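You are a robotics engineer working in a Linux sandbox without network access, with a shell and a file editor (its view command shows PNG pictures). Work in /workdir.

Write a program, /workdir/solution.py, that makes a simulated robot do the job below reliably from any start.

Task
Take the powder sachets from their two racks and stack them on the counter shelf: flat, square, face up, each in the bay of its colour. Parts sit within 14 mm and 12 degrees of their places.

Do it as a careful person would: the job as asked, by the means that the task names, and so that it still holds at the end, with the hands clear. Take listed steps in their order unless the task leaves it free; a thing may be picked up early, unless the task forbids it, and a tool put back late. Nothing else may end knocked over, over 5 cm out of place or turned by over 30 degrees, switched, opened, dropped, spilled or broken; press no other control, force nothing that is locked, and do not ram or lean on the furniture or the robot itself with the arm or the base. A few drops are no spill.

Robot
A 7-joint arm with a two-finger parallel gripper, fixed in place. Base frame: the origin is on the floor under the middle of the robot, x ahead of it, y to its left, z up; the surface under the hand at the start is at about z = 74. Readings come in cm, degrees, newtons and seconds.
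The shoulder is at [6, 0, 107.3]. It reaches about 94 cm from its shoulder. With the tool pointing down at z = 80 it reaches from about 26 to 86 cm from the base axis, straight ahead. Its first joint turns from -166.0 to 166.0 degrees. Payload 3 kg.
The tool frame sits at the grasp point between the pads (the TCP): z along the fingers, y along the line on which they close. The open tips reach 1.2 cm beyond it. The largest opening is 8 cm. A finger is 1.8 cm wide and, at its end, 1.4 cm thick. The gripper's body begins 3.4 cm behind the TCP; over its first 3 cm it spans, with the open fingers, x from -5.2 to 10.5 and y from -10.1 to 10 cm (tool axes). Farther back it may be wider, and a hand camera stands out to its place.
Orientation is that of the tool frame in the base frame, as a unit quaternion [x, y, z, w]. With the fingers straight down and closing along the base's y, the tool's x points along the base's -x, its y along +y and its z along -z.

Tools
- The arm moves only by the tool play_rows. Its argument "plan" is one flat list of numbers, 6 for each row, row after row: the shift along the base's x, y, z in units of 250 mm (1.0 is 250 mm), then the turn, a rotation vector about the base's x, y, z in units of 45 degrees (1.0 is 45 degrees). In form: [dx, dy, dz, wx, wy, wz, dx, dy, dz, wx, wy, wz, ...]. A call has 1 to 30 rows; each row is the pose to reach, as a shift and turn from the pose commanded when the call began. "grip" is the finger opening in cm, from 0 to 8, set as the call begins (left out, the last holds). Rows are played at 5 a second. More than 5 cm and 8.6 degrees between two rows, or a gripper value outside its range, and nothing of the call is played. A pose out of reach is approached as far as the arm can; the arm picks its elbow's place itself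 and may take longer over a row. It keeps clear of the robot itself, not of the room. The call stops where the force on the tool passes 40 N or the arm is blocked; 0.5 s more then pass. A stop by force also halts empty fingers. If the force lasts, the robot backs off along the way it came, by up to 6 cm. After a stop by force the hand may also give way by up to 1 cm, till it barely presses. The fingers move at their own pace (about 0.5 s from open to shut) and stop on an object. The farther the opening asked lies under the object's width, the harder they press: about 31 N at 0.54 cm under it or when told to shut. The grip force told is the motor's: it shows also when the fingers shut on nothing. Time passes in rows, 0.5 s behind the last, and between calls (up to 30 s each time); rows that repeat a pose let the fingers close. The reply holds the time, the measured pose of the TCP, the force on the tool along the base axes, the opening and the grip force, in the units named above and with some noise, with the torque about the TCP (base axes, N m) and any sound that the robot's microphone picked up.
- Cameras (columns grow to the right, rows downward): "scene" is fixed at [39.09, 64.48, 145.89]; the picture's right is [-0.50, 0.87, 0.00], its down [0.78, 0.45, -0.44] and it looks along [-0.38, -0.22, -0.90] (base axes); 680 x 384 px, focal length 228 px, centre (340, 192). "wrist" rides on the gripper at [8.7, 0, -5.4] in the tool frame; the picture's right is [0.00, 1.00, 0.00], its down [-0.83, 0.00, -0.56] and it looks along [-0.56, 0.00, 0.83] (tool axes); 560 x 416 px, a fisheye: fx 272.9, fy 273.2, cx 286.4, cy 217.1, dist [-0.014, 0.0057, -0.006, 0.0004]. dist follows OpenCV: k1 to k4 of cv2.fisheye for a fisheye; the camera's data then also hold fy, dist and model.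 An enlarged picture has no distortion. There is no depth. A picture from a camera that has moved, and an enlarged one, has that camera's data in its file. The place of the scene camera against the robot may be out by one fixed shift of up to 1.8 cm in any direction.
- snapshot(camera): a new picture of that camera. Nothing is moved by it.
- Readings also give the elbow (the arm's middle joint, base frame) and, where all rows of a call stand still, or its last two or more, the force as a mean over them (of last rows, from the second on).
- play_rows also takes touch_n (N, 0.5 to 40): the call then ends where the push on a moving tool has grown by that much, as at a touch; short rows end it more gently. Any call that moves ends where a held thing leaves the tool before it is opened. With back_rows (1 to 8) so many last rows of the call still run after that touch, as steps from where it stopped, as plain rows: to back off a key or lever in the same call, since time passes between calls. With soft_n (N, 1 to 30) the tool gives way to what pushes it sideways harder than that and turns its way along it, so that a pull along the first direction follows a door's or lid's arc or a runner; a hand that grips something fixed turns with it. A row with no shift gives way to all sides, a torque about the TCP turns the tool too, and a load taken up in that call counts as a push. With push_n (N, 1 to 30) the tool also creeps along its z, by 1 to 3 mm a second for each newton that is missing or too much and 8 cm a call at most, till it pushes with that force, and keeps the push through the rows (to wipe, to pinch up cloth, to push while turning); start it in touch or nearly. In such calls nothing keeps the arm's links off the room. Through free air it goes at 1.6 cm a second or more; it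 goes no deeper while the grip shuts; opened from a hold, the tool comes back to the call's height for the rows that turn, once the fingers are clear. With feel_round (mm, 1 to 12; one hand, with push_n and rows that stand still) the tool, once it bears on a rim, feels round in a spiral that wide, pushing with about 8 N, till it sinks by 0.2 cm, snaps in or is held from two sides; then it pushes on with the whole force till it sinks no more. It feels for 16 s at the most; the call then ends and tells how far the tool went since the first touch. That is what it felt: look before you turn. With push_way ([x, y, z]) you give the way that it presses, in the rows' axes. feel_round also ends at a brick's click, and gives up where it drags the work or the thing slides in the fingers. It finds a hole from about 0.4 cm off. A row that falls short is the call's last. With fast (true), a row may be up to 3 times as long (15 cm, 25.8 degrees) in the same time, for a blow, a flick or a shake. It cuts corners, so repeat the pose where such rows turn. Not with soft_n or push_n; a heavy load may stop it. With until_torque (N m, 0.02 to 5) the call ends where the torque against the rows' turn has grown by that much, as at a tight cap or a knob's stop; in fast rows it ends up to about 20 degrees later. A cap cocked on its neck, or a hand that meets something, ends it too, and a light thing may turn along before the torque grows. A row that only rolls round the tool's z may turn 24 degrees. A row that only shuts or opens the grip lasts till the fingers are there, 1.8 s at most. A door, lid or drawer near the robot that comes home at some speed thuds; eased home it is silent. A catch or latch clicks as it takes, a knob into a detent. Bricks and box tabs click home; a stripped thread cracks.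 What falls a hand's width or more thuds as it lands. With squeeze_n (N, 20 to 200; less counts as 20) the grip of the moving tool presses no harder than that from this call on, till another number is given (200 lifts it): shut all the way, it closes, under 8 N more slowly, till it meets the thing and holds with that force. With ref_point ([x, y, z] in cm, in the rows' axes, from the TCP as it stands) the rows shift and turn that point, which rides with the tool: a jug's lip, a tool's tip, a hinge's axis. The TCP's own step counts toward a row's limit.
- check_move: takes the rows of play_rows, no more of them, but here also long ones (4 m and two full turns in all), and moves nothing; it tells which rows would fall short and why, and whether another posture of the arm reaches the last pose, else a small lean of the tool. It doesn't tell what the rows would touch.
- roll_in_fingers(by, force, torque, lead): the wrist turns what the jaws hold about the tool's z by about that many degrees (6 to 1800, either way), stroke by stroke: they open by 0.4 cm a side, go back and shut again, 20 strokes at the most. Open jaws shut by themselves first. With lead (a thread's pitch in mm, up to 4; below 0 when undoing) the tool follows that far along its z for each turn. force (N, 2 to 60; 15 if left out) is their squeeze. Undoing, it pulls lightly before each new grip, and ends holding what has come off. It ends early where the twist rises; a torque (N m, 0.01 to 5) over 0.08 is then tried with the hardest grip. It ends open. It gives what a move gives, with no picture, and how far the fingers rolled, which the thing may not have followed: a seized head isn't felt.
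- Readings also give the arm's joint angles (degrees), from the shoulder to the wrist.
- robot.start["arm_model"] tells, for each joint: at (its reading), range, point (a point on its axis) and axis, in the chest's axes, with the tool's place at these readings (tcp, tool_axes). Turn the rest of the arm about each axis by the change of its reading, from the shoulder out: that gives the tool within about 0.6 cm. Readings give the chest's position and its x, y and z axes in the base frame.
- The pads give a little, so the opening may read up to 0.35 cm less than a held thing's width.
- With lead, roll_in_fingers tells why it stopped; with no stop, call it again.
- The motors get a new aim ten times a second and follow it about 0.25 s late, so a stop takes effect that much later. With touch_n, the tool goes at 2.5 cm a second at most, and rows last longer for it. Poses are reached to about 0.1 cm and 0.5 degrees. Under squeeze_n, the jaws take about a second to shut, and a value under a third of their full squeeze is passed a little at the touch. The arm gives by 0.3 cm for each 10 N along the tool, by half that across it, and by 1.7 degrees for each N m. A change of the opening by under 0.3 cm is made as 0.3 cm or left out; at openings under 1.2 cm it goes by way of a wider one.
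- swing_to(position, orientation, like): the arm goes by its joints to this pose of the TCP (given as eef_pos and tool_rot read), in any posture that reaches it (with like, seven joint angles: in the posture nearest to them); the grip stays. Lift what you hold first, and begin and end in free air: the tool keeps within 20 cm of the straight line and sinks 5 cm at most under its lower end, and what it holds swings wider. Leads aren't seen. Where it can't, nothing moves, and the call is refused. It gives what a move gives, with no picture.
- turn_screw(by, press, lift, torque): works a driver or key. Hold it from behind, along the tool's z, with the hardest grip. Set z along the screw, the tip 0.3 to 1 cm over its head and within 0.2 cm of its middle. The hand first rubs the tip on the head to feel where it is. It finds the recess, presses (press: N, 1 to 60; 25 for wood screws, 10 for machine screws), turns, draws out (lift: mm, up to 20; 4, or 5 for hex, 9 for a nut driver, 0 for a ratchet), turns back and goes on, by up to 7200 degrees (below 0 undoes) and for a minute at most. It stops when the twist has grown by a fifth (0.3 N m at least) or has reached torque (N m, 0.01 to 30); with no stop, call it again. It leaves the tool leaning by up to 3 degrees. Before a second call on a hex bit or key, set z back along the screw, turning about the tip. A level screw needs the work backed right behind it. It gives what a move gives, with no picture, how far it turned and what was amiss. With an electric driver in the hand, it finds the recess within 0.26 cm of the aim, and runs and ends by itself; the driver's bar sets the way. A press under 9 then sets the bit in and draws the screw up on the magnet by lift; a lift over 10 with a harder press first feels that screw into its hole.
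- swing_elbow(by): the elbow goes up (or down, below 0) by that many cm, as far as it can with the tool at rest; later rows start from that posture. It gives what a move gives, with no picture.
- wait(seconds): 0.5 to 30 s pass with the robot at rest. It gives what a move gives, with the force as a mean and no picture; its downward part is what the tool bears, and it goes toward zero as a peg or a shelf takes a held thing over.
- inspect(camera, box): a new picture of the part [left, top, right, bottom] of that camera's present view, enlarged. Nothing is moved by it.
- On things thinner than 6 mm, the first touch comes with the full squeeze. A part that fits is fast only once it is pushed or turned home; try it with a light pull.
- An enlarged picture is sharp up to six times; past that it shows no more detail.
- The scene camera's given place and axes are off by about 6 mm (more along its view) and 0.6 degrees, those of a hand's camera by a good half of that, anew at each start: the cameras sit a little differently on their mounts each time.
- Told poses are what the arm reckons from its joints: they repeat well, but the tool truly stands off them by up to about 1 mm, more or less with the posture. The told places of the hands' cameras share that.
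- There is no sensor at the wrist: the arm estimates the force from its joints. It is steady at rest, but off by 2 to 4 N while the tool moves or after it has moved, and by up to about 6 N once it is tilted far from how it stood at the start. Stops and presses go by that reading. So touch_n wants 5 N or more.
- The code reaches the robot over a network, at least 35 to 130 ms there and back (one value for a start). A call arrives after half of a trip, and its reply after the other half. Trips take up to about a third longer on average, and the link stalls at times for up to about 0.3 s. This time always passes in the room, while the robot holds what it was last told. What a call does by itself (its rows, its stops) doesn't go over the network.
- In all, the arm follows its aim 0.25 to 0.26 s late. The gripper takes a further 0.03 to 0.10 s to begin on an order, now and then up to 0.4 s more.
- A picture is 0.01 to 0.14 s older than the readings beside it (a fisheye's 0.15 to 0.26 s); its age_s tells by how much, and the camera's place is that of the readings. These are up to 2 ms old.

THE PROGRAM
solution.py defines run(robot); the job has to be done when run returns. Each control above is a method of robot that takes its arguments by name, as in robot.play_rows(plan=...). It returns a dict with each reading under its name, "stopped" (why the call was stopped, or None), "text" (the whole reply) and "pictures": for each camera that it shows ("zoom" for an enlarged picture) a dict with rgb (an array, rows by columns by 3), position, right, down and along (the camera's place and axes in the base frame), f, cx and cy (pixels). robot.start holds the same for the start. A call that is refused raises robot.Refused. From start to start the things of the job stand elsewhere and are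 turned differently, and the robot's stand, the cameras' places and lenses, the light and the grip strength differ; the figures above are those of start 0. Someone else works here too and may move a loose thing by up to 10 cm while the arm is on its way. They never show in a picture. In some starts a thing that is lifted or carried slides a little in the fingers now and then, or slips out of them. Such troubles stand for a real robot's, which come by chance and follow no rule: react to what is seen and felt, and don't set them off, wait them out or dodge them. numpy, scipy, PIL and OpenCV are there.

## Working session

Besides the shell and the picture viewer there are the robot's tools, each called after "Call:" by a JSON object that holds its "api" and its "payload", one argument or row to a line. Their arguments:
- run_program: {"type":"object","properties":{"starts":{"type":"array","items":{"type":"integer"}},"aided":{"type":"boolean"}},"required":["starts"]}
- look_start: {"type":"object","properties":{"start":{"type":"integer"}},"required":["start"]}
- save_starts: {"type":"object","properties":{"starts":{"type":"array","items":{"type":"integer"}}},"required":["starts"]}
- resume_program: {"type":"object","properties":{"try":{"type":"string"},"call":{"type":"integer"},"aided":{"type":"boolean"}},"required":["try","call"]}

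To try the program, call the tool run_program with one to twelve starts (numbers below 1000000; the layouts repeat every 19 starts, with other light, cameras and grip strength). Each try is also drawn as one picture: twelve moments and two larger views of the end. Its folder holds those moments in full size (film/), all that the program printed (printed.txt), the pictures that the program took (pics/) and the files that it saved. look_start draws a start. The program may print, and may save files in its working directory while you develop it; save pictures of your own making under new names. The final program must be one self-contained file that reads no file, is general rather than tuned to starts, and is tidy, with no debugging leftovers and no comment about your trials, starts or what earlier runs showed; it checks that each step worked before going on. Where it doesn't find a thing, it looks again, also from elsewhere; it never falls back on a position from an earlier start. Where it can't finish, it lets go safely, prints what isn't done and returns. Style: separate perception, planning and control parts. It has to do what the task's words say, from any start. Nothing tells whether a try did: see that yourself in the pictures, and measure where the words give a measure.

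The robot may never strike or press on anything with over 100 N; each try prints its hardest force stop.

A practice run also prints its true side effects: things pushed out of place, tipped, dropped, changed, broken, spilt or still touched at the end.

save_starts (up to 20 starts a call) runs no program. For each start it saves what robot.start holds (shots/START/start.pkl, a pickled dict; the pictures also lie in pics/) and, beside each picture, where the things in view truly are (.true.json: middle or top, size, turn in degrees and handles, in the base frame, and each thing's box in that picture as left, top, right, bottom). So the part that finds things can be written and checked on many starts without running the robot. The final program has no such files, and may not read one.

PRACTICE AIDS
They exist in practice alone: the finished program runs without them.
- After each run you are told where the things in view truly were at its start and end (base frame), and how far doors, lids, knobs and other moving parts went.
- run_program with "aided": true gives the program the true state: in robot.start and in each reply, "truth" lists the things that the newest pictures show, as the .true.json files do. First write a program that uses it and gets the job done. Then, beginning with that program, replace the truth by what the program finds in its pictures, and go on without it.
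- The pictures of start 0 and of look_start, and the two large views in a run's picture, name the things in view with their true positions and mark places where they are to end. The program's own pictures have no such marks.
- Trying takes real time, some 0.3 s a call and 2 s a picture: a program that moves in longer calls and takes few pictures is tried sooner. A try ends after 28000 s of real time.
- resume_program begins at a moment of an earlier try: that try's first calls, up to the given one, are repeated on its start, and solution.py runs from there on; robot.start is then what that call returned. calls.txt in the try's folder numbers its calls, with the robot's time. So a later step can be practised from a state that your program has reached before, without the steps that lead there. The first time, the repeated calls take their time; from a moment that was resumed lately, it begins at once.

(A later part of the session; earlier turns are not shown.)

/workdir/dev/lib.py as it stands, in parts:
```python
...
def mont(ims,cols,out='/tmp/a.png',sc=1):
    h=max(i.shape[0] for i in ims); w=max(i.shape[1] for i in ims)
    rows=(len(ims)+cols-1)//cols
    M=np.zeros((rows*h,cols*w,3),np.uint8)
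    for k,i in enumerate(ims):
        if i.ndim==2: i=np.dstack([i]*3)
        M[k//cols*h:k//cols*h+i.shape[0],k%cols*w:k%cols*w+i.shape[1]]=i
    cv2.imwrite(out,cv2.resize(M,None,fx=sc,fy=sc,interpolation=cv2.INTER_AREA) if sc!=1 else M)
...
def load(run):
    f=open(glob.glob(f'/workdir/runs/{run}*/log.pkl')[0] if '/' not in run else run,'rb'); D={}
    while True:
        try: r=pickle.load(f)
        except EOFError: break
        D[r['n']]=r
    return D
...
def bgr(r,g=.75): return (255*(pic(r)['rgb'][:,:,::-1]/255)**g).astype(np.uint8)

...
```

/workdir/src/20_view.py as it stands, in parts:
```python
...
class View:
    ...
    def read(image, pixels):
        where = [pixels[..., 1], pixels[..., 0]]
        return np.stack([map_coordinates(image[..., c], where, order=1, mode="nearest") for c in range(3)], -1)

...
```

```bash
cd /workdir && cat src/40_plan.py src/50_control.py src/60_job.py
```

```text
# =============================================================================
# Planning
# =============================================================================

REACH = 78.5            # from the shoulder's axis, with the fingers down and the elbow still bent
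HOVER, CARRY = 96.0, 99.5
PINCH = 1.1             # how far under a sachet's top edge the TCP takes it
LEAN = 14.0             # of a sachet as it is stood in its bay; more would lay the palm on a divider
FOOT = 1.15             # from the divider to the middle of the sachet's lower edge


def heading(degrees):
    return turn(UP, degrees)[:, 0]


def downward(point, yaw, tilt=0.0):
    """The tool at a point with its fingers down; its camera is on the side opposite to `yaw`."""
    return Frame(np.array(point, float), turn(UP, yaw) @ turn((0, 1, 0), tilt) @ np.diag([-1.0, 1.0, -1.0]))


def at_height(tool, height):
    return tool.shifted(UP * (height - tool.origin[2]))


class Kinematics:
    """The arm's model, to choose postures with the elbow up."""

    def __init__(self, start):
        model = start["arm_model"]
        self.rest = np.array(model["at"], float)
        self.low, self.high = np.array(model["range"], float).T + [[6.0], [-6.0]]
        self.points = np.array(model["point"], float) + start["chest position"]
        self.axes = np.array(model["axis"], float)
        self.axes /= np.linalg.norm(self.axes, axis=1, keepdims=True)
        self.tool = Frame(np.array(model["tcp"], float) + start["chest position"], np.array(model["tool_axes"]).T)
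        self.shoulder = self.points[1] * (1, 1, 0)

    def forward(self, joints):
        """The tool's frame and the Jacobian (lengths in units of 30 cm) at these joint angles."""
        turns = Rotation.from_rotvec(self.axes * np.radians(joints - self.rest)[:, None]).as_matrix()
        link, points, axes = Frame(np.zeros(3), np.eye(3)), [], []
        for point, axis, rotation in zip(self.points, self.axes, turns):
            points.append(link.to_base(point))
            axes.append(link.axes @ axis)
            link = Frame(link.to_base(point - rotation @ point), link.axes @ rotation)
        tool = Frame(link.to_base(self.tool.origin), link.axes @ self.tool.axes)
        return tool, np.vstack([np.cross(axes, tool.origin - points).T / 30, np.transpose(axes)])

    def posture(self, goal):
        """Joint angles that put the tool at the goal, or None."""
        away = goal.origin - self.shoulder
        bearing = np.degrees(np.arctan2(away[1], away[0]))
        yaw = np.degrees(np.arctan2(-goal.axes[0, 1], goal.axes[1, 1]))
        middle = (self.low[6] + self.high[6]) / 2
        natural = np.array([bearing, 20, 0, 110, 0, 50, middle + wrap(bearing - yaw - middle)])
        joints = np.clip(natural, self.low, self.high)
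        for step in range(50):
            tool, jacobian = self.forward(joints)
            error = np.append((goal.origin - tool.origin) / 30, Rotation.from_matrix(goal.axes @ tool.axes.T).as_rotvec())
            free = np.ones(7, bool)
            for _ in range(2):
                part = jacobian * free
                inverse = part.T @ np.linalg.inv(part @ part.T + 1e-3 * np.eye(6))
                change = np.degrees(inverse @ error)
                if step < 20:
                    change += 0.3 * (np.eye(7) - inverse @ part) @ ((natural - joints) * free)
                free &= ~((joints <= self.low) & (change < 0) | (joints >= self.high) & (change > 0))
            joints = np.clip(joints + change * min(1, 20 / (np.abs(change).max() + 1e-9)), self.low, self.high)
        return joints if np.linalg.norm(error) < 0.005 else None

    def within_reach(self, tool, reach=REACH):
        """The tool's frame, drawn in toward the shoulder as far as needed."""
        away = (tool.origin - self.shoulder) * (1, 1, 0)
        return tool.shifted(away * min(0, reach / np.linalg.norm(away) - 1))

    def overreach(self, rack, slot):
        """How far the rack has to slide along its row toward the robot for the slot to be in reach."""
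        along, across, _ = Frame.on_table(rack.pose).to_local(self.shoulder)
        return rack.slot_x(slot) - along - np.sqrt(max(REACH ** 2 - across ** 2, 0))


def shelf_views(shelf):
    """Places from which to see the shelf: from its front first, then from its other sides."""
    frame, yaw = Frame.on_table(shelf.pose), shelf.pose[2]
    return [downward(frame.to_base((-3, 0, 104)), yaw, 8), downward(frame.to_base((0, 4, 102)), yaw - 90),
            downward(frame.to_base((0, -4, 102)), yaw + 90), downward(frame.to_base((0, 0, 97)), yaw + 180)]


def over_slot(rack, slot, shelf, height):
    """The tool over a slot, ready to pinch, with its camera on the side of the shelf."""
    frame = Frame.on_table(rack.pose)
    side = np.sign(frame.to_local(np.append(shelf.pose[:2], 0))[1])
    return downward(frame.to_base((rack.slot_x(slot), 0, height)), rack.pose[2] - 90 * side)


def over_bay(shelf, bay, face, height):
    """The tool over a bay, turned so that a face that looks along `face` times its y looks to the right."""
    point = Frame.on_table(shelf.pose).to_base((0, shelf.bay_y(bay), height))
    return downward(point, shelf.pose[2] + (180 if face > 0 else 0))


def plan_laying(shelf, bay, face):
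    """The tool as it stands the sachet by the right divider, and its places as it tips it over to the left."""
    frame, level = Frame.on_table(shelf.pose), shelf.level(bay)
    upright = over_bay(shelf, bay, face, 0).axes
    wall = shelf.bay_y(bay) - BAY_WIDE

    def tool(y, z, lean):
        return Frame(frame.to_base((0, y, z)), turn(frame.axes[:, 0], -lean) @ upright)

    sin, cos = np.sin(np.radians(LEAN)), np.cos(np.radians(LEAN))
    y, z = wall + FOOT + (WIDTH - PINCH) * sin, level + THICK / 2 * sin + (WIDTH - PINCH) * cos
    tip = max(level + WIDTH / 2, BACK_TOP + 0.4 - PALM - TIP)
    rise = (tip - level) / WIDTH
    clear = wall + THICK * rise + WIDTH * np.sqrt(1 - rise ** 2) + 0.3
    return tool(y, z, LEAN), tool(y + 1.3, z, 0.6 * LEAN), tool(clear - LAY_OPENING / 2, tip + TIP, 0)


PICK_OPENING, LAY_OPENING = 2.3, 4.2


# =============================================================================
# Control
# =============================================================================

class Trouble(Exception):
    """A step did not work."""


class Arm:
    """Moves of the tool to frames in the base, and pictures of its camera."""

    def __init__(self, robot):
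        self.robot, self.state = robot, robot.start
        self.kinematics = Kinematics(robot.start)
        self.mount = np.zeros(6)

    @property
    def tool(self):
        return Frame(np.array(self.state["eef_pos"], float), Rotation.from_quat(self.state["tool_rot"]).as_matrix())

    @property
    def gap(self):
        return self.state["finger_gap"]

    def holds(self):
        return 0.6 * THICK < self.gap < 1.25 * THICK and self.state["grip_force"] > 8

    def swing(self, goal):
        """Go to the goal through free air; False if there is no way."""
        posture = self.kinematics.posture(goal)
        if posture is None:
            return False
        try:
            self.state = self.robot.swing_to(position=goal.origin.tolist(), like=posture.tolist(),
                                             orientation=Rotation.from_matrix(goal.axes).as_quat().tolist())
        except self.robot.Refused:
            return False
        return not self.state["stopped"]

    def move(self, *goals, step=3.0, rest=0, **options):
        """Go straight through the goals at `step` cm a row, then rest for some rows; False if stopped."""
        path = [self.tool]
        for goal in goals:
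            last = path[-1]
            shift, spin = goal.origin - last.origin, Rotation.from_matrix(goal.axes @ last.axes.T).as_rotvec()
            count = int(max(np.linalg.norm(shift) / step, np.degrees(np.linalg.norm(spin)) / min(8, 4 * step))) + 1
            path += [Frame(last.origin + shift * k, Rotation.from_rotvec(spin * k).as_matrix() @ last.axes)
                     for k in np.arange(1, count + 1) / count]
        path += [path[-1]] * rest
        for first in range(0, len(path) - 1, 30):
            begin = path[first]
            rows = [np.append((frame.origin - begin.origin) / 25,
                              Rotation.from_matrix(frame.axes @ begin.axes.T).as_rotvec(degrees=True) / 45)
                    for frame in path[first + 1:first + 31]]
            self.state = self.robot.play_rows(plan=np.concatenate(rows).tolist(), **options)
            if self.state["stopped"]:
                return False
        return np.linalg.norm(self.tool.origin - path[-1].origin) < 1.0

    def grip(self, opening):
        self.move(rest=4, grip=opening)

    def look(self):
        self.move(rest=1)
        picture = self.robot.snapshot(camera="wrist")["pictures"]["wrist"]
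        return View(picture, self.tool, hand_solids(self.gap), self.mount)


# =============================================================================
# The job
# =============================================================================

SURE = 0.55     # the support from which a fitted pose is believed


class Job:
    def __init__(self, robot):
        self.arm = Arm(robot)
        self.kinematics = self.arm.kinematics
        self.shelf, self.racks = None, []
        self.drawn = [0.0, 0.0]

    def others(self, thing):
        return [other for other in [self.shelf, *self.racks] if other is not thing]

    def views_from(self, places):
        for place in places:
            if self.arm.swing(self.kinematics.within_reach(place, 75)):
                yield self.arm.look()

    def find_shelf(self):
        shoulder = self.kinematics.shoulder
        for bearing in (25, 0, 50, -25, -50):
            for view in self.views_from([downward(shoulder + 38 * heading(bearing) + 108 * UP, bearing)]):
                shelf = Shelf(np.append((shoulder + 55 * heading(bearing))[:2], bearing))
                if search(view, shelf, (), 35, 60) < 0.25:
                    continue
                views = list(self.views_from(shelf_views(shelf)))
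                if len(views) < 3:
                    continue
                search(views[0], shelf, (), 8, 10)
                mount, support = calibrate(views, shelf)
                shelf.colours = read_bays(views[0], shelf)
                LOG('shelf', shelf.pose, mount, support, shelf.colours, len(views))
                if support > SURE and shelf.colours:
                    self.shelf, self.arm.mount = shelf, mount
                    return
        raise Trouble("the shelf was not found")

    def find_rack(self, side):
        frame, yaw = Frame.on_table(self.shelf.pose), self.shelf.pose[2]
        places = [downward(frame.to_base((x, side * y, z)), yaw + 90 * side)
                  for x, y, z in ((0, 28, 101), (-6, 24, 104), (4, 32, 104))]
        for view in self.views_from(places):
            rack = Rack(np.append(frame.to_base((2, side * 33, 0))[:2], yaw))
            support = search(view, rack, [self.shelf], 14, 30)
            LOG('rack', rack.pose, support)
            if support > SURE:
                self.racks.append(rack)
                return self.read_rack(rack, view)
        raise Trouble("a rack was not found")

    def read_rack(self, rack, view):
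        readings = [[read_slot(view, rack, slot) for slot in range(SLOTS)]]
        for view in self.views_from(over_slot(rack, slot, self.shelf, HOVER) for slot in (0.5, 5.5, -1, 3, 7)):
            if not self.track(view, rack):
                continue
            readings.append([read_slot(view, rack, slot) for slot in range(SLOTS)])
            votes, facings = (np.sum([[slot[k] for slot in reading] for reading in readings], 0) for k in (0, 1))
            ranked = np.sort(votes)
            LOG('read', facings, ranked[:, 2], ranked[:, 1])
            if (np.abs(facings) > 0.8).all() and (ranked[:, 2] - ranked[:, 1] > 0.8).all():
                rack.slots = [Sachet(COLOURS[vote.argmax()], int(np.sign(facing))) for vote, facing in zip(votes, facings)]
                LOG('slots', ''.join(s.colour[0].upper() if s.facing < 0 else s.colour[0] for s in rack.slots))
                return
        raise Trouble("the sachets in a rack could not be told")

    def track(self, view, thing):
        """Update the thing's pose from the view; False if it isn't to be seen."""
        for wide in (False, True):
            guess = replace(thing)
            others = self.others(thing)
            support = search(view, guess, others, 13, 35) if wide else fit_edges(view, guess, others)
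            LOG('track', type(thing).__name__, wide, guess.pose, guess.pose - thing.pose, round(support, 2))
            if support > SURE:
                thing.pose = guess.pose
                return True
        return False

    def pinch(self, rack, slot):
        arm = self.arm
        if not arm.swing(over_slot(rack, slot, self.shelf, HOVER)):
            raise Trouble("no way to the slot")
        if not self.track(arm.look(), rack):
            raise Trouble("lost the rack")
        pinch = over_slot(rack, slot, self.shelf, SACHET_TOP - PINCH)
        arm.move(at_height(pinch, SACHET_TOP + TIP + 1.0), grip=PICK_OPENING)
        if not arm.move(pinch, step=0.5, touch_n=8):
            raise Trouble("fingers met something")
        arm.grip(0)
        if not arm.holds():
            raise Trouble("no sachet")

    def slide(self, index, distance):
        arm, rack = self.arm, self.racks[index]
        before = arm.tool
        arm.move(before.shifted(-distance * heading(rack.pose[2])), step=0.5, touch_n=15)
        shift = arm.tool.origin - before.origin
        rack.pose = rack.pose + shift * (1, 1, 0)
        self.drawn[index] -= shift @ heading(rack.pose[2])

    def take(self, index, slot):
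        arm, rack = self.arm, self.racks[index]
        filled = [k for k in range(SLOTS) if rack.slots[k]]
        if self.kinematics.overreach(rack, slot) > 0.5:
            self.pinch(rack, filled[0])
            self.slide(index, self.kinematics.overreach(rack, filled[-1]))
            arm.grip(PICK_OPENING)
            arm.move(at_height(arm.tool, HOVER))
        self.pinch(rack, slot)
        if self.drawn[index] > 0.5 and self.kinematics.overreach(rack, filled[-1]) + self.drawn[index] < 0:
            self.slide(index, -self.drawn[index])
        sachet, rack.slots[slot] = rack.slots[slot], None
        face = np.sign(sachet.facing * heading(rack.pose[2]) @ arm.tool.axes[:, 1])
        arm.move(at_height(arm.tool, 89), at_height(arm.tool, CARRY), step=1.5)
        if not arm.holds():
            LOG('!! slipped in lifting')
            arm.move(at_height(arm.tool, HOVER), grip=4)
            arm.look()
            arm.robot.snapshot(camera='scene')
            rack.slots[slot] = sachet
            return self.take(index, slot)
        self.track(arm.look(), rack)
        return face

    def lay(self, bay, face):
        arm, shelf = self.arm, self.shelf
        above = over_bay(shelf, bay, face, CARRY)
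        if not arm.swing(above.shifted(6.5 * above.axes[:, 0])) and arm.holds():
            raise Trouble("no way to the bay")
        view = arm.look()
        if not arm.holds():
            LOG('!! slipped in carrying')
            arm.robot.snapshot(camera='scene')
            return
        if not self.track(view, shelf):
            raise Trouble("lost the shelf")
        stand, loosen, clear = plan_laying(shelf, bay, face)
        left = heading(shelf.pose[2] + 90)
        arm.move(at_height(stand, CARRY - 3).shifted(0.6 * left), stand.shifted(2.5 * UP + 0.4 * left), step=2)
        arm.move(stand.shifted(0.5 * UP), stand.shifted(-0.4 * UP), step=0.2, touch_n=6)
        LOG('stood', arm.tool.origin - stand.origin, arm.state['force'])
        arm.move(arm.tool, loosen, step=0.6, grip=PICK_OPENING)
        arm.move(clear, step=0.5, grip=LAY_OPENING)
        arm.move(at_height(clear, CARRY))
        shelf.counts[bay] += 1
        view = arm.look()
        self.track(view, shelf)
        LOG('top', bay, shelf.counts[bay], face, *read_top(view, shelf, bay))

    def work(self):
        self.find_shelf()
        for side in (1, -1):
            self.find_rack(side)
        for bay, colour in enumerate(self.shelf.colours):
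            for index, rack in enumerate(self.racks):
                for slot in reversed(range(SLOTS)):
                    if rack.slots[slot] and rack.slots[slot].colour == colour:
                        LOG('== take', index, slot, colour)
                        self.lay(bay, self.take(index, slot))


def run(robot):
    job = Job(robot)
    try:
        job.work()
    except Trouble as trouble:
        print("Not done:", trouble)
```

```bash
cd /workdir && cat dev/harness.py dev/build.sh dev/lib.py dev/acc.py dev/x1.py; echo ------; cat /tmp/h.py; echo -----; cat /tmp/s.py; echo -----; cat /tmp/b.py
```

```text
# ---- development harness ----
import pickle, time, traceback
np.set_printoptions(precision=2, suppress=True, linewidth=200)
def LOG(*a):
    with open('out.txt', 'a') as f: print(*[round(float(x), 3) if isinstance(x, (float, np.floating)) else x for x in a], file=f)
class Spy:
    KNOWN = ('time','eef_pos','tool_rot','force','torque','finger_gap','grip_force','joint angles','elbow','chest position','chest axes',"joints allow a turn about the tool's z of", 'mean force')
    def __init__(s, r):
        s.r = r; s.start = r.start; s.Refused = r.Refused; s.n = 0; s.last = r.start; s.pics = []; s.seen = []; s.job = None
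        s.truth(r.start)
    def truth(s, o):
        for t in o.get('truth', []):
            c = np.array(t['centre']); key = np.r_[c, t.get('tilt', 0) / 10]
            if s.n and s.last['grip_force'] > 8 and 'sachet' in t['name'] and c[2] > 88:
                LOG('      H', s.job.arm.tool.to_local(c), t.get('tilt'), round(t['foot_top_z'][1] - t['foot_top_z'][0], 1))
            elif all(np.abs(key - k).max() > 0.35 for k in s.seen):
                s.seen.append(key)
                if s.n > 12 and (abs(c[2] - 79.3) > .15 or 'sachet' not in t['name']): LOG('      T', t['name'][-12:], t['centre'], t['yaw'], t.get('tilt'), t.get('foot_top_z'))
    def __getattr__(s, name):
        def call(**kw):
            try: o = getattr(s.r, name)(**kw)
            except s.r.Refused as e:
                LOG('   REFUSED', name, e); raise
            s.n += 1
            if 'eef_pos' in o:
                s.last = o
                ex = [l[:110] for l in o['text'].split('\n') if l.split(':')[0] not in s.KNOWN and l != o['stopped']]
                if len(kw.get('plan', [])) != 6 or ex or o['stopped']:
                    LOG(f'   #{s.n}', name[:5], o['time'], o['eef_pos'], 'F', o['force'], 'g', o['finger_gap'], o['grip_force'], 'q', [round(x) for x in o['joint angles']], (o['stopped'] or '')[:70], *ex)
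            else:
                p = {k: dict(v, rgb=cv2.imencode('.png', np.asarray(v['rgb'], np.uint8))[1]) for k, v in o['pictures'].items()}
                j = s.job
                rec = dict(n=s.n, pictures=p, truth=o.get('truth'), state={k: s.last[k] for k in ('eef_pos', 'tool_rot', 'finger_gap', 'time')}, mount=j.arm.mount,
                           shelf=j.shelf and dict(vars(j.shelf)), racks=[dict(pose=r.pose, slots=[x and (x.colour, x.facing) for x in r.slots]) for r in j.racks])
                with open('log.pkl', 'ab') as f: pickle.dump(rec, f)
                LOG(f'   #{s.n} pic')
                s.truth(o)
            return o
        return call
_Job, _run = Job, run
class Job(_Job):
    def __init__(s, robot):
        super().__init__(robot); robot.job = s
def run(robot):
    t = time.process_time(); spy = Spy(robot)
    _run(spy)
    LOG('cpu', time.process_time() - t)
#!/bin/sh
cd /workdir; cat src/*.py > solution.py; [ "$1" = final ] || cat dev/harness.py $1 >> solution.py; python3 -c "import solution"
import glob,pickle,sys,time,json
exec(''.join(open(f).read() for f in sorted(glob.glob('/workdir/src/*.py'))))
np.set_printoptions(precision=2,suppress=True,linewidth=200)
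def survey(s,run='006'):
    L=pickle.load(open(f'/workdir/runs/{run}_start{s}/log.pkl','rb'))
    return dict(L)
def true_racks(s):
    t=json.load(open(f'/workdir/shots/{s%19}/pics/000_scene.true.json'))['things']
    c=np.array([x['centre'] for x in t]); out=[]
    for g in (c[:9],c[9:]):
        k=np.arange(len(g))-4; A=np.polyfit(k,g[:,:2],1)
        out.append(np.array([A[1,0],A[1,1],np.degrees(np.arctan2(A[0,1],A[0,0]))]))
    return out
def draw(view,things,sc=2):
    im=cv2.resize((255*(view.rgb[:,:,::-1]/255)**.75).astype(np.uint8),None,fx=sc,fy=sc,interpolation=cv2.INTER_CUBIC)
    for t in things:
        p=Frame.on_table(t.pose).to_base(t.edges()[0]); p=p[view.sees(p,things)]
        for u in view.project(p): cv2.circle(im,tuple(np.rint((u+.5)*sc-.5).astype(int)),1,(255,255,0),-1)
    return im
def mont(ims,cols,out='/tmp/a.png',sc=1):
    h=max(i.shape[0] for i in ims); w=max(i.shape[1] for i in ims)
    rows=(len(ims)+cols-1)//cols
    M=np.zeros((rows*h,cols*w,3),np.uint8)
    for k,i in enumerate(ims):
        if i.ndim==2: i=np.dstack([i]*3)
        M[k//cols*h:k//cols*h+i.shape[0],k%cols*w:k%cols*w+i.shape[1]]=i
    cv2.imwrite(out,cv2.resize(M,None,fx=sc,fy=sc,interpolation=cv2.INTER_AREA) if sc!=1 else M)
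def mkview(D,n,mount=np.zeros(6),gap=8):
    st=D['start']; f=lambda p:Frame(np.array(p['position'],float),np.array([p['right'],p['down'],p['along']],float).T)
    c0=f(st['pictures']['wrist']); T0=Frame(np.array(st['eef_pos']),Rotation.from_quat(st['tool_rot']).as_matrix())
    c=f(D[n]['pictures']['wrist'])
    tool=Frame(c.to_base(c0.to_local(T0.origin)),c.axes@c0.axes.T@T0.axes)
    return View(D[n]['pictures']['wrist'],tool,hand_solids(gap),mount)

def scatter(x,y,cols,size=400,rad=2):
    im=np.full((size,size,3),255,np.uint8); x=np.asarray(x);y=np.asarray(y)
    x0,x1,y0,y1=x.min(),x.max(),y.min(),y.max()
    f=lambda a,b:(int(35+(a-x0)/(x1-x0)*(size-45)),int(size-20-(b-y0)/(y1-y0)*(size-30)))
    for t in np.linspace(0,1,5):
        a=x0+t*(x1-x0); b=y0+t*(y1-y0)
        cv2.putText(im,f'{a:.2f}',(f(a,y0)[0]-15,size-4),0,.35,(0,0,0),1); cv2.putText(im,f'{b:.2f}',(0,f(x0,b)[1]+4),0,.35,(0,0,0),1)
    for a,b,c,r in zip(x,y,cols,np.broadcast_to(rad,x.shape)): cv2.circle(im,f(a,b),int(r),c,-1)
    return im
BGR=[(0,140,255),(200,0,160),(0,170,0),(90,90,90)]

def load(run):
    f=open(glob.glob(f'/workdir/runs/{run}*/log.pkl')[0] if '/' not in run else run,'rb'); D={}
    while True:
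        try: r=pickle.load(f)
        except EOFError: break
        D[r['n']]=r
    return D
def pic(r,cam=None):
    p=r['pictures'][cam or list(r['pictures'])[0]]; return dict(p,rgb=cv2.imdecode(p['rgb'],1))
def rview(r):
    s=r['state']; v=View(pic(r),Frame(np.array(s['eef_pos']),Rotation.from_quat(s['tool_rot']).as_matrix()),hand_solids(s['finger_gap']),r['mount'])
    sh=r['shelf'] and Shelf(**r['shelf'])
    racks=[Rack(x['pose'],[y and Sachet(*y) for y in x['slots']]) for x in r['racks']]
    return v,sh,racks
def bgr(r,g=.75): return (255*(pic(r)['rgb'][:,:,::-1]/255)**g).astype(np.uint8)

def true_rack(r,rack):
    F=Frame.on_table(rack.pose); P=[];K=[]
    for t in r['truth']:
        c=F.to_local(t['centre'])
        if 'rack' in t['name'] and np.hypot(*c[:2])<3: return np.array([*t['centre'][:2],rack.pose[2]+wrap(2*(t['yaw']+90-rack.pose[2]))/2])
        if 'powder' in t['name'] and abs(c[2]-79.3)<.15 and abs(c[1])<3 and abs(c[0])<16 and t['tilt']>80: P.append(t['centre'][:2]);K.append(round(c[0]/3.5))
    if len(K)<3: return None
    A=np.polyfit(K,np.array(P),1); return np.array([A[1,0],A[1,1],np.degrees(np.arctan2(A[0,1],A[0,0]))])
exec(open('/workdir/dev/lib.py').read())
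import os
verbose='-v' in sys.argv
for d in sorted(glob.glob(f'/workdir/runs/{sys.argv[1]}_start*'),key=lambda d:int(d.split('start')[1])):
    D=load(d+'/log.pkl')
    T=[t for r in D.values() for t in (r['truth'] or []) if 'shelf' in t['name']]
    if not T: print(d,'no truth'); continue
    F=Frame.on_table([*T[-1]['centre'][:2],T[-1]['yaw']+90]); first={}; last={}; held=None; hd={}
    for r in D.values():
        s=r['state']; tool=Frame(np.array(s['eef_pos']),Rotation.from_quat(s['tool_rot']).as_matrix())
        for t in r['truth'] or []:
            if 'sachet' not in t['name'] or 'rack' in t['name']: continue
            c=F.to_local(t['centre'])
            if c[2]>88: held=tool.to_local(t['centre'])*[tool.axes[:,0]@F.axes[:,0],1,1]
            elif abs(c[0])<9 and abs(c[1])<18:
                bay=int(round(1-c[1]/12)); k=(bay,int(round((c[2]-75.5)/1.45)))
                v=(c[0],c[1]-Shelf.bay_y(bay),wrap(t['yaw']-T[-1]['yaw']),t.get('tilt'))
                if k not in first: first[k]=v; hd[k]=held
                last[k]=v
    w=max(last,key=lambda k:np.hypot(*last[k][:2]))
    print(os.path.basename(d),'n',len(last),'worst %.2f'%np.hypot(*last[w][:2]),w,'yaw',max(abs(v[2]) for v in last.values()),'tilt',max(abs(v[3]) for v in last.values()))
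    if verbose:
        for b in range(3): print('   ',' | '.join('h%+.1f,%.1f %+.1f,%+.1f>%+.1f,%+.1f'%(hd[k][0],hd[k][2],*first[k][:2],*last[k][:2]) for k in sorted(last) if k[0]==b))
class Job(Job):
    def probe(s, bay, tag):
        o = s.arm.robot.r.snapshot(camera='wrist'); F = Frame.on_table(s.shelf.pose); out = []
        for t in o['truth']:
            c = F.to_local(t['centre']) - (0, s.shelf.bay_y(bay), 0)
            if 'sachet' in t['name'] and abs(c[1]) < 6 and abs(c[0]) < 8 and c[2] > s.shelf.level(bay) - 1.2:
                out.append(f"{c} y{t['yaw']} t{t.get('tilt')} {t['foot_top_z']}")
        LOG('PR', s.shelf.counts[bay], tag, F.to_local(s.arm.tool.origin) - (0, s.shelf.bay_y(bay), 0), s.arm.state['force'], *out)
    def lay(s, bay, face):
        arm, shelf = s.arm, s.shelf
        above = over_bay(shelf, bay, face, CARRY); arm.swing(above)
        stand, loosen, clear = plan_laying(shelf, bay, face)
        left = heading(shelf.pose[2] + 90)
        arm.move(at_height(stand, CARRY - 3).shifted(0.6 * left), stand.shifted(2.5 * UP + 0.4 * left), step=2)
        arm.move(stand.shifted(0.5 * UP), stand.shifted(-0.4 * UP), step=0.2, touch_n=6)
        s.probe(bay, 'stood')
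        arm.grip(PICK_OPENING); s.probe(bay, 'open')
        arm.move(loosen, step=0.6); s.probe(bay, 'loose')
        arm.grip(LAY_OPENING); s.probe(bay, 'wide')
        for k in (.33, .66, 1):
            w = Rotation.from_matrix(clear.axes @ loosen.axes.T).as_rotvec()
            arm.move(Frame(loosen.origin + k * (clear.origin - loosen.origin), Rotation.from_rotvec(w * k).as_matrix() @ loosen.axes), step=0.5); s.probe(bay, k)
        arm.move(at_height(clear, CARRY)); s.probe(bay, 'up')
        shelf.counts[bay] += 1
        if shelf.counts[bay] == 6: raise Trouble('enough')
------
exec(open('/workdir/dev/lib.py').read())
def read_held(view):
    xs = LENGTH / 2 + np.arange(-2.0, 2.5, 0.05)
    ys = np.arange(-2.0, 2.01, 0.05)
    strip = view.read(view.log, view.project(view.tool.to_base(grid(xs, ys, [WIDTH - PINCH])[:, :, 0])))
    beside = np.stack([strip[:, :6].mean(1), strip[:, -6:].mean(1)], 1)
    ground = beside[:, :1] + (beside[:, 1:] - beside[:, :1]) * np.linspace(0, 1, len(ys))[:, None]
    ridge = np.linalg.norm(np.diff(strip - ground, axis=-1), axis=-1)[:, 20:-20].max(1)
    ridge2 = np.linalg.norm((strip - ground), axis=-1)[:, 20:-20].max(1)
    return xs,ridge,ridge2
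R=[];ims=[]
for run in ('009_start0','009_start2','009_start5','009_start7'):
    D=load(run)
    for n,r in D.items():
        if 'wrist' not in r['pictures'] or r['state']['finger_gap']>1.5: continue
        v,sh,racks=rview(r)
        loc=Frame.on_table(sh.pose).to_local(v.tool.origin)
        if abs(loc[1])>14: continue
        H=[v.tool.to_local(t['centre']) for t in r['truth'] if 'powder' in t['name'] and t['centre'][2]>88]
        if not H: continue
        xs,a,b=read_held(v); H=H[0]
        out=[]
        for ridge,th in ((a,.06),(a,.09),(b,.12)):
            k=np.nonzero(ridge>th)[0]; out.append(xs[k[-1]]-LENGTH/2-H[0] if len(k) else 9)
        R.append((int(run[9:]),n,H[0],H[2],*out,a[-15:].max(),a[:15].min(),b[-15:].max()))
R=np.array(R); print(len(R)); 
for s in (0,2,5,7): print(s,np.percentile(R[R[:,0]==s,4:],[0,10,50,90,100],axis=0).T.round(2).tolist())
-----
exec(open('/workdir/dev/lib.py').read())
R=[]
for run in ('009_start0','009_start2','009_start5','009_start7','009_start1','009_start3'):
    D=load(run)
    for n,r in D.items():
        if 'wrist' not in r['pictures'] or len(r['racks'])<2 or n<40 or r['state']['finger_gap']<1.5: continue
        v,sh,racks=rview(r)
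        for rack in racks:
            F=Frame.on_table(rack.pose); loc=F.to_local(v.tool.origin)
            if abs(loc[1])>2 or abs(loc[0])>22: continue
            if n+3 not in D and any(m in D and 'scene' in D[m]['pictures'] for m in (n+1,)): continue
            fit_edges(v,rack,[sh]); F=Frame.on_table(rack.pose)
            for k in range(9):
                a=abs(loc[0]-rack.slot_x(k))
                if a>4: continue
                cam=F.to_local(v.camera.origin)
                P=F.to_base(grid(rack.slot_x(k)+np.arange(-.7,.71,.1),np.sign(cam[1])*np.arange(-2.5,6.5,.1),[SACHET_TOP-2]))[:,:,0]
                lg=v.read(v.log,v.project(P)); hp=lg-uniform_filter1d(lg,31,axis=1)
                e=np.sqrt((hp**2).mean((1,2)))
                ch=-np.diff(lg,axis=-1); ec=np.sqrt(ch.var(1).sum(-1))
                m=(e.max(),np.sqrt((e**2).mean()),ec.max())
                s=rack.slots[k]
                if s and not s.colour: continue
                R.append((COLOURS.index(s.colour) if s else 3,a,*m))
R=np.array(R); np.save('/tmp/R.npy',R)
for a0,a1 in ((0,1),(2,4)):
  for c in range(4):
    g=(R[:,0]==c)&(R[:,1]>=a0)&(R[:,1]<a1); print(a0,c,g.sum(),np.percentile(R[g,2:],[0,50,100],axis=0).T.round(3).tolist() if g.any() else '')
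-----
exec(open('/workdir/dev/lib.py').read())
HUES=CHROMA / np.linalg.norm(CHROMA, axis=1, keepdims=True)
def match_band(view, pose, level, colour, things):
    cell, slack = 0.1, 3.0
    xs, ys = (np.arange(-half, half + cell / 2, cell) for half in (LENGTH / 2 + slack, WIDTH / 2 + slack))
    x, y = np.meshgrid(xs, ys, indexing="ij")
    n = int(slack / cell)
    inner = np.s_[n:-n, n:-n]
    band = ((np.abs(x) < BAND_HALF) & (y > BAND_NEAR) & (y < BAND_FAR))[inner]
    ring = ((np.abs(x) < BAND_HALF + 0.6) & (y > BAND_NEAR - 0.5) & (y < BAND_FAR + 0.4))[inner] & ~band
    weight = 1 + 2.0 * (np.abs(x) > BAND_HALF - 0.6)[inner]
    pattern = weight * ring / (weight * ring).sum() - weight * band / (weight * band).sum()
    best=(-9,)
    for yaw in np.arange(-15,15.1,1.5):
        frame = Frame.on_table(pose + (0, 0, yaw))
        points = frame.to_base(grid(xs, ys, [level + 0.75 * THICK])[:, :, 0])
        tint = np.clip(view.colours(points)[1] @ HUES[COLOURS.index(colour)] / 0.25 - 0.8, 0, 1)
        score = cv2.matchTemplate(tint.astype(np.float32), pattern.astype(np.float32), cv2.TM_CCORR)
        i, j = np.unravel_index(score.argmax(), score.shape)
        if score[i,j]>best[0]: best=(score[i,j],(i-n)*cell,(j-n)*cell,yaw)
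    return best
R=[]
for run in ('009_start0','009_start2','009_start5','009_start7'):
    D=load(run)
    for n,r in D.items():
        if 'wrist' not in r['pictures'] or r['state']['finger_gap']<4.1 or not r['shelf'] or not any(r['shelf']['counts']): continue
        v,sh,racks=rview(r); F=Frame.on_table(sh.pose)
        loc=F.to_local(v.tool.origin)
        if abs(loc[1])>15: continue
        bay=int(round(1-(loc[1]-1)/12)); lev=74.8+1.45*(sh.counts[bay]-1)
        H=[F.to_local(t['centre'])-(0,sh.bay_y(bay),0) for t in r['truth'] if 'powder' in t['name'] and abs(t['centre'][2]-lev-.7)<.3]
        H=[h for h in H if np.hypot(*h[:2])<3]
        if not H: continue
        place=np.append(F.to_base([0,sh.bay_y(bay),0])[:2],sh.pose[2])
        t=time.time()
        m=[match_band(v,place,lev+d,sh.colours[bay],[]) for d in (0,-1.45,1.45,2.9)]
        R.append((int(run[9:]),n,bay,sh.counts[bay],m[0][0],m[0][1]-H[0][0],m[0][2]-H[0][1],m[0][3],*[k[0]-m[0][0] for k in m[1:]]))
print(time.time()-t)
R=np.array(R); print(len(R)); print(np.percentile(R[:,4:],[0,10,50,90,100],axis=0)); print(R[np.argsort(R[:,4])[:5]]); print(R[np.argsort(-R[:,8:].max(1))[:8]])
```

View /workdir/start0/pics/000_scene.png

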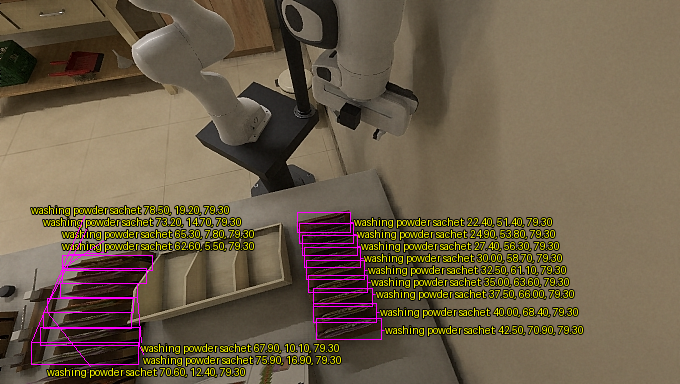

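```bash
cd /workdir && ls runs; ls runs/009_start0 | head -30; ls shots | head -30
```

```text
002_start4
003_start4
004_start4
005_start4
006_start0
006_start1
006_start11
006_start12
006_start13
006_start5
006_start9
007_start7
008_start7
009_start0
009_start1
009_start2
009_start3
009_start5
009_start7
010_start2
calls.txt
film
film.png
log.pkl
out.txt
pics
printed.txt
solution.py
0
1
10
11
12
13
14
15
16
17
18
2
3
4
5
6
7
8
9
```

```bash
cd /workdir && sed -n 1,110p runs/009_start0/out.txt | cut -c1-200; tail -3 runs/009_start0/out.txt; cat runs/009_start0/printed.txt
```

```text
   #1 swing 2.9 [40.47, 16.07, 107.98] F [1.7, -0.6, -0.9] g 8.0 0.1 q [24, -30, 0, 147, 0, 63, 0] 
   #3 pic
   #4 swing 6.5 [45.46, 30.25, 104.0] F [1.4, -0.6, 1.2] g 8.0 0.1 q [31, -2, 7, 124, -1, 66, -7] 
   #6 pic
   #7 swing 10.5 [44.75, 35.12, 102.02] F [1.5, -1.0, -1.1] g 8.0 0.1 q [31, -1, 11, 127, 0, 54, 87] 
   #9 pic
   #10 swing 16.6 [50.46, 29.58, 101.97] F [1.7, -0.5, -1.3] g 8.0 0.0 q [26, 1, 8, 125, 0, 54, -102] 
   #12 pic
   #13 swing 20.3 [47.61, 32.36, 96.96] F [0.8, -2.1, 0.0] g 8.0 0.0 q [35, 4, 2, 130, 0, 46, -187] 
   #15 pic
shelf [48.03 32.28 45.03] [-0.01  0.    0.   -0.4   0.02 -0.11] 0.79 ['orange', 'purple', 'green'] 4
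   #16 swing 26.1 [28.17, 52.07, 100.95] F [1.1, 0.3, -0.6] g 8.0 0.1 q [62, 7, 5, 120, 0, 54, -68] 
   #18 pic
rack [32.69 61.04 44.03] 0.776
   #19 swing 28.2 [23.84, 52.57, 95.97] F [1.0, -1.1, 0.2] g 8.0 0.0 q [71, 9, 0, 124, 0, 47, -63] 
   #21 pic
track Rack False [32.7  61.01 44.03] [ 0.01 -0.03  0.  ] 0.75
read [-1.    0.    0.   -0.68 -1.12  1.94 -1.95 -1.   -0.99] [0.56 0.77 1.27 1.71 1.86 1.88 1.95 1.91 1.82] [0.19 0.   0.   0.   0.   0.02 0.   0.   0.  ]
   #22 swing 31.2 [36.46, 64.64, 96.03] F [0.6, -0.6, -1.1] g 8.0 0.0 q [65, 36, 0, 83, 0, 61, -69] 
   #24 pic
track Rack False [32.67 61.07 44.1 ] [-0.03  0.06  0.06] 0.74
read [-2.    1.   -1.   -1.68 -2.12  1.94 -1.95 -1.   -1.99] [1.12 1.69 1.81 2.54 2.66 2.51 2.79 2.74 2.67] [0.43 0.   0.   0.   0.   0.05 0.   0.   0.  ]
   #25 swing 34.4 [20.1, 48.86, 96.05] F [1.5, -2.0, -2.2] g 8.0 0.1 q [69, 2, 5, 134, 0, 44, -60] 
   #27 pic
track Rack False [32.61 61.07 44.27] [-0.06  0.    0.17] 0.64
read [-2.    2.   -2.   -2.68 -3.12  2.94 -1.95 -1.   -1.99] [1.95 2.55 2.75 3.52 3.65 3.5  3.78 3.7  3.62] [0.43 0.   0.   0.   0.   0.06 0.   0.   0.  ]
slots OpGPOgOGP
   #28 swing 38.9 [67.89, 12.5, 100.95] F [-0.4, -0.8, -0.5] g 8.0 0.2 q [13, 18, -2, 104, 1, 58, 56] 
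   #30 pic
rack [73.25 14.74 40.73] 0.799
   #31 swing 41.5 [64.01, 6.73, 95.96] F [2.0, -0.7, 1.1] g 8.0 0.0 q [7, 14, 0, 118, 0, 48, 56] 
   #33 pic
track Rack False [73.24 14.74 40.62] [-0.01  0.01 -0.11] 0.74
read [ 0.04  0.   -0.93  1.   -1.4  -1.67 -1.97  1.   -1.  ] [1.12 1.2  1.6  1.79 1.88 2.   1.98 1.93 1.89] [0.01 0.02 0.   0.   0.   0.   0.   0.   0.  ]
   #34 swing 44.4 [77.24, 18.16, 95.96] F [1.1, -2.4, -0.6] g 8.0 0.1 q [13, 40, 1, 76, -1, 64, 64] 
   #36 pic
track Rack False [73.33 14.7  40.56] [ 0.09 -0.05 -0.06] 0.76
read [ 1.04 -1.   -1.93  2.   -1.4  -1.67 -1.97  2.   -2.  ] [1.77 1.52 2.42 2.64 2.14 2.35 2.57 2.76 2.81] [0.01 0.34 0.   0.   0.01 0.   0.   0.   0.  ]
slots gOPoGPGpO
== take 0 6 orange
   #37 swing 49.3 [37.57, 65.97, 96.04] F [0.3, -1.7, -2.5] g 8.0 0.1 q [63, 39, 2, 78, -2, 63, -69] 
   #39 pic
track Rack False [32.68 61.07 44.47] [0.07 0.   0.21] 0.73
   #40 play_ 51.6 [37.7, 65.98, 86.32] F [1.1, -1.3, 0.3] g 2.29 0.0 q [62, 46, 3, 80, -2, 54, -69] 
   #41 play_ 53.6 [37.7, 66.0, 82.94] F [1.9, -2.6, 1.0] g 2.29 0.1 q [62, 50, 3, 79, -3, 51, -68] 
   #42 play_ 55.2 [37.7, 66.0, 82.96] F [1.8, -2.3, 1.1] g 1.22 30.6 q [62, 50, 3, 79, -3, 51, -68] 
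   #43 play_ 56.6 [37.7, 65.92, 88.2] F [0.1, -1.9, -1.3] g 0.0 24.8 q [63, 45, 2, 80, -2, 56, -69] stopped in row 5: the held thing left the tool; the commanded pose is 
!! slipped in lifting
   #44 play_ 57.8 [37.7, 65.86, 95.97] F [1.5, -0.8, -0.8] g 3.99 0.0 q [62, 39, 3, 78, -2, 64, -69] 
   #46 pic
   #47 pic
   #48 swing 59.6 [37.64, 65.97, 95.92] F [1.8, -1.0, -0.3] g 3.99 0.0 q [62, 39, 3, 77, -2, 64, -69] 
   #50 pic
track Rack False [32.67 61.05 44.16] [-0.01 -0.02 -0.31] 0.67
   #51 play_ 61.9 [37.68, 65.93, 86.34] F [-0.6, -1.0, -0.6] g 2.31 0.0 q [62, 46, 4, 80, -3, 54, -69] 
   #52 play_ 63.9 [37.72, 65.94, 83.01] F [-0.3, 0.6, 0.3] g 2.31 0.1 q [63, 50, 2, 79, -2, 51, -69] 
   #53 play_ 65.5 [37.72, 65.94, 83.02] F [-0.5, 0.7, 0.1] g 1.22 31.0 q [63, 50, 2, 79, -2, 51, -69] 
   #54 play_ 68.5 [37.71, 65.9, 99.46] F [0.8, -1.4, -0.4] g 1.22 30.7 q [62, 38, 3, 75, -2, 68, -68] 
   #56 pic
      H [-0.24  0.08  3.68] 89 9.6
track Rack False [32.7  61.05 44.06] [ 0.02  0.   -0.1 ] 0.62
   #57 swing 72.7 [44.1, 45.32, 99.49] F [0.3, -0.6, -2.0] g 1.22 31.0 q [46, 12, 4, 115, -1, 53, -174] 
   #59 pic
      H [-0.24  0.09  3.69] 89 9.7
track Shelf False [48.03 32.28 45.04] [-0.01  0.01  0.01] 0.79
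   #60 play_ 76.2 [41.01, 39.26, 85.66] F [1.9, -2.0, -1.3] g 1.22 30.9 q [51, 18, -1, 130, -24, 36, -155] 
   #61 play_ 80.1 [41.34, 39.01, 83.14] F [1.2, -1.8, -0.6] g 1.22 30.8 q [51, 21, -1, 130, -26, 33, -153] stopped in row 15: the force on the tool changed by as much as was ask
stood [ 0.04  0.01 -0.08] [1.2, -1.8, -0.6]
   #62 play_ 81.7 [40.37, 39.91, 83.27] F [2.0, -1.7, -1.4] g 2.31 0.2 q [47, 21, 3, 131, -18, 30, -159] 
   #63 play_ 83.2 [38.98, 41.39, 82.0] F [1.3, -1.9, -0.1] g 4.22 0.1 q [41, 23, 9, 131, -8, 27, -167] 
   #64 play_ 85.0 [38.82, 41.34, 99.46] F [1.6, -0.8, -0.7] g 4.22 0.0 q [37, 2, 14, 128, 0, 50, -173] 
   #66 pic
      T owder sachet [39.7, 40.3, 75.5] -45.0 0 [74.8, 76.2]
track Shelf False [48.03 32.32 45.07] [0.01 0.04 0.02] 0.88
top 0 1 1.0 0.633 [-0.1  -0.47 -0.03] [0.78 0.   0.  ] 0.168
== take 0 4 orange
   #67 swing 89.3 [32.68, 61.05, 96.02] F [1.1, -2.4, 0.4] g 4.22 0.0 q [65, 27, 2, 98, -1, 56, -67] 
   #69 pic
track Rack False [32.67 61.06 44.18] [-0.03  0.01  0.11] 0.76
   #70 play_ 91.6 [32.65, 61.09, 86.32] F [2.3, -1.7, 1.6] g 2.33 0.0 q [64, 35, 3, 100, -2, 45, -66] 
   #71 play_ 93.6 [32.69, 61.11, 82.99] F [0.9, -0.2, 0.4] g 2.33 0.1 q [64, 39, 3, 100, -2, 42, -66] 
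   #72 play_ 95.2 [32.68, 61.08, 82.98] F [1.3, 0.3, 0.1] g 1.22 31.1 q [64, 39, 3, 100, -3, 42, -66] 
   #73 play_ 98.4 [32.66, 61.06, 99.48] F [0.2, 0.1, -2.3] g 1.22 30.6 q [64, 24, 3, 96, -2, 59, -66] 
   #75 pic
      H [-0.22  0.03  3.66] 89 9.6
track Rack False [32.68 61.08 44.18] [0.01 0.01 0.  ] 0.7
   #76 swing 102.7 [44.13, 45.42, 99.57] F [2.9, 1.0, -1.5] g 1.22 31.1 q [44, 12, 6, 114, -2, 54, -174] 
   #78 pic
      H [-0.28  0.1   3.72] 89 9.8
track Shelf False [48.03 32.3  45.1 ] [-0.   -0.02  0.03] 0.78
   #79 play_ 106.0 [40.99, 39.28, 87.08] F [1.5, -1.9, -1.6] g 1.22 30.7 q [51, 16, 0, 131, -23, 37, -156] 
   #80 play_ 109.8 [41.36, 39.04, 84.36] F [0.9, -2.0, 1.6] g 1.22 30.4 q [51, 20, -1, 130, -25, 34, -154] 
stood [ 0.06  0.03 -0.26] [0.9, -2.0, 1.6]
   #81 play_ 111.3 [40.38, 39.93, 84.48] F [1.1, 0.2, -1.3] g 2.33 0.2 q [48, 19, 3, 131, -18, 32, -160] 
   #82 play_ 113.5 [38.45, 41.82, 82.21] F [2.0, -2.4, -1.2] g 4.22 0.1 q [42, 22, 9, 131, -8, 27, -168] 
   #83 play_ 115.3 [38.42, 41.81, 99.5] F [1.5, -0.5, -1.5] g 4.22 0.1 q [38, 2, 14, 128, 0, 50, -173] 
   #85 pic
      T owder sachet [39.9, 40.1, 77.0] -45.0 0 [76.2, 77.7]
track Shelf False [48.02 32.32 45.13] [-0.01  0.02  0.03] 0.88
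top 0 2 1.0 0.647 [ 0.91 -0.76  0.02] [0.81 0.   0.  ] 0.17
== take 0 0 orange
   #86 swing 119.7 [22.6, 51.33, 96.0] F [1.1, -1.7, -1.7] g 4.22 0.1 q [69, 7, 3, 128, 0, 46, -62] 
   #88 pic
track Rack False [32.72 61.01 44.04] [ 0.03 -0.07 -0.14] 0.78
   #89 play_ 122.0 [22.66, 51.27, 86.33] F [1.2, -0.1, -0.4] g 2.33 0.0 q [72, 18, 0, 130, 0, 33, -62] 
   #90 play_ 124.1 [22.58, 51.32, 82.98] F [1.4, -0.6, 1.2] g 2.33 0.0 q [72, 22, 0, 130, -1, 28, -61] 
   #91 play_ 125.7 [22.59, 51.32, 82.98] F [1.4, -0.5, 1.1] g 1.22 30.8 q [72, 22, 0, 130, -1, 28, -61] 
   #92 play_ 128.9 [22.67, 51.26, 99.52] F [0.7, 0.6, -1.8] g 1.22 31.1 q [70, 4, 2, 126, -1, 50, -61] 
   #94 pic
      H [-0.19  0.05  3.69] 90 9.6
track Shelf False [48.   32.31 45.02] [ 0.    0.03 -0.  ] 0.63
top 2 6 1.0 0.704 [-0.35 -0.46  0.68] [0.   0.   0.75] 0.218
cpu 13.579
```

View /workdir/runs/009_start0/film.png

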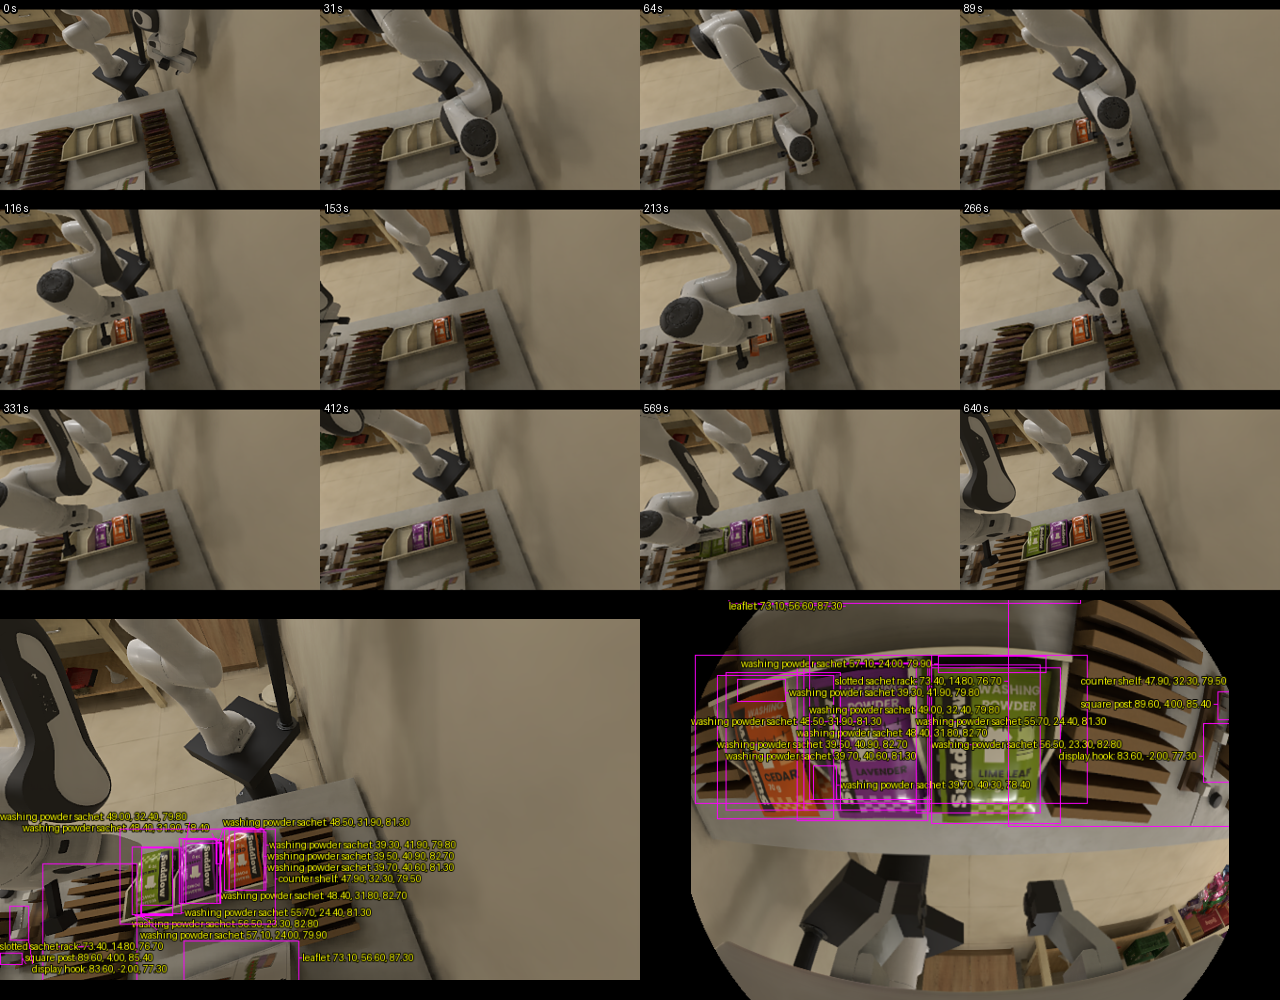

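```bash
cd /workdir && cat > /tmp/l.py <<'EOF'
exec(open('/workdir/dev/lib.py').read())
D=load('009_start0')
ims=[bgr(D[n]) for n in (3,6,15,18)]
mont(ims,2)
EOF
python3 /tmp/l.py; ls runs/002_start4/pics runs/003_start4/pics | head -60
```

```text
runs/002_start4/pics:
000_scene.json
000_scene.png
000_wrist.json
000_wrist.png

runs/003_start4/pics:
000_scene.json
000_scene.png
000_wrist.json
000_wrist.png
002_wrist.json
002_wrist.png
005_wrist.json
005_wrist.png
006_zoom.json
006_zoom.png
008_wrist.json
008_wrist.png
010_wrist.json
010_wrist.png
014_wrist.json
014_wrist.png
015_zoom.json
015_zoom.png
018_wrist.json
018_wrist.png
022_wrist.json
022_wrist.png
023_scene.json
023_scene.png
```

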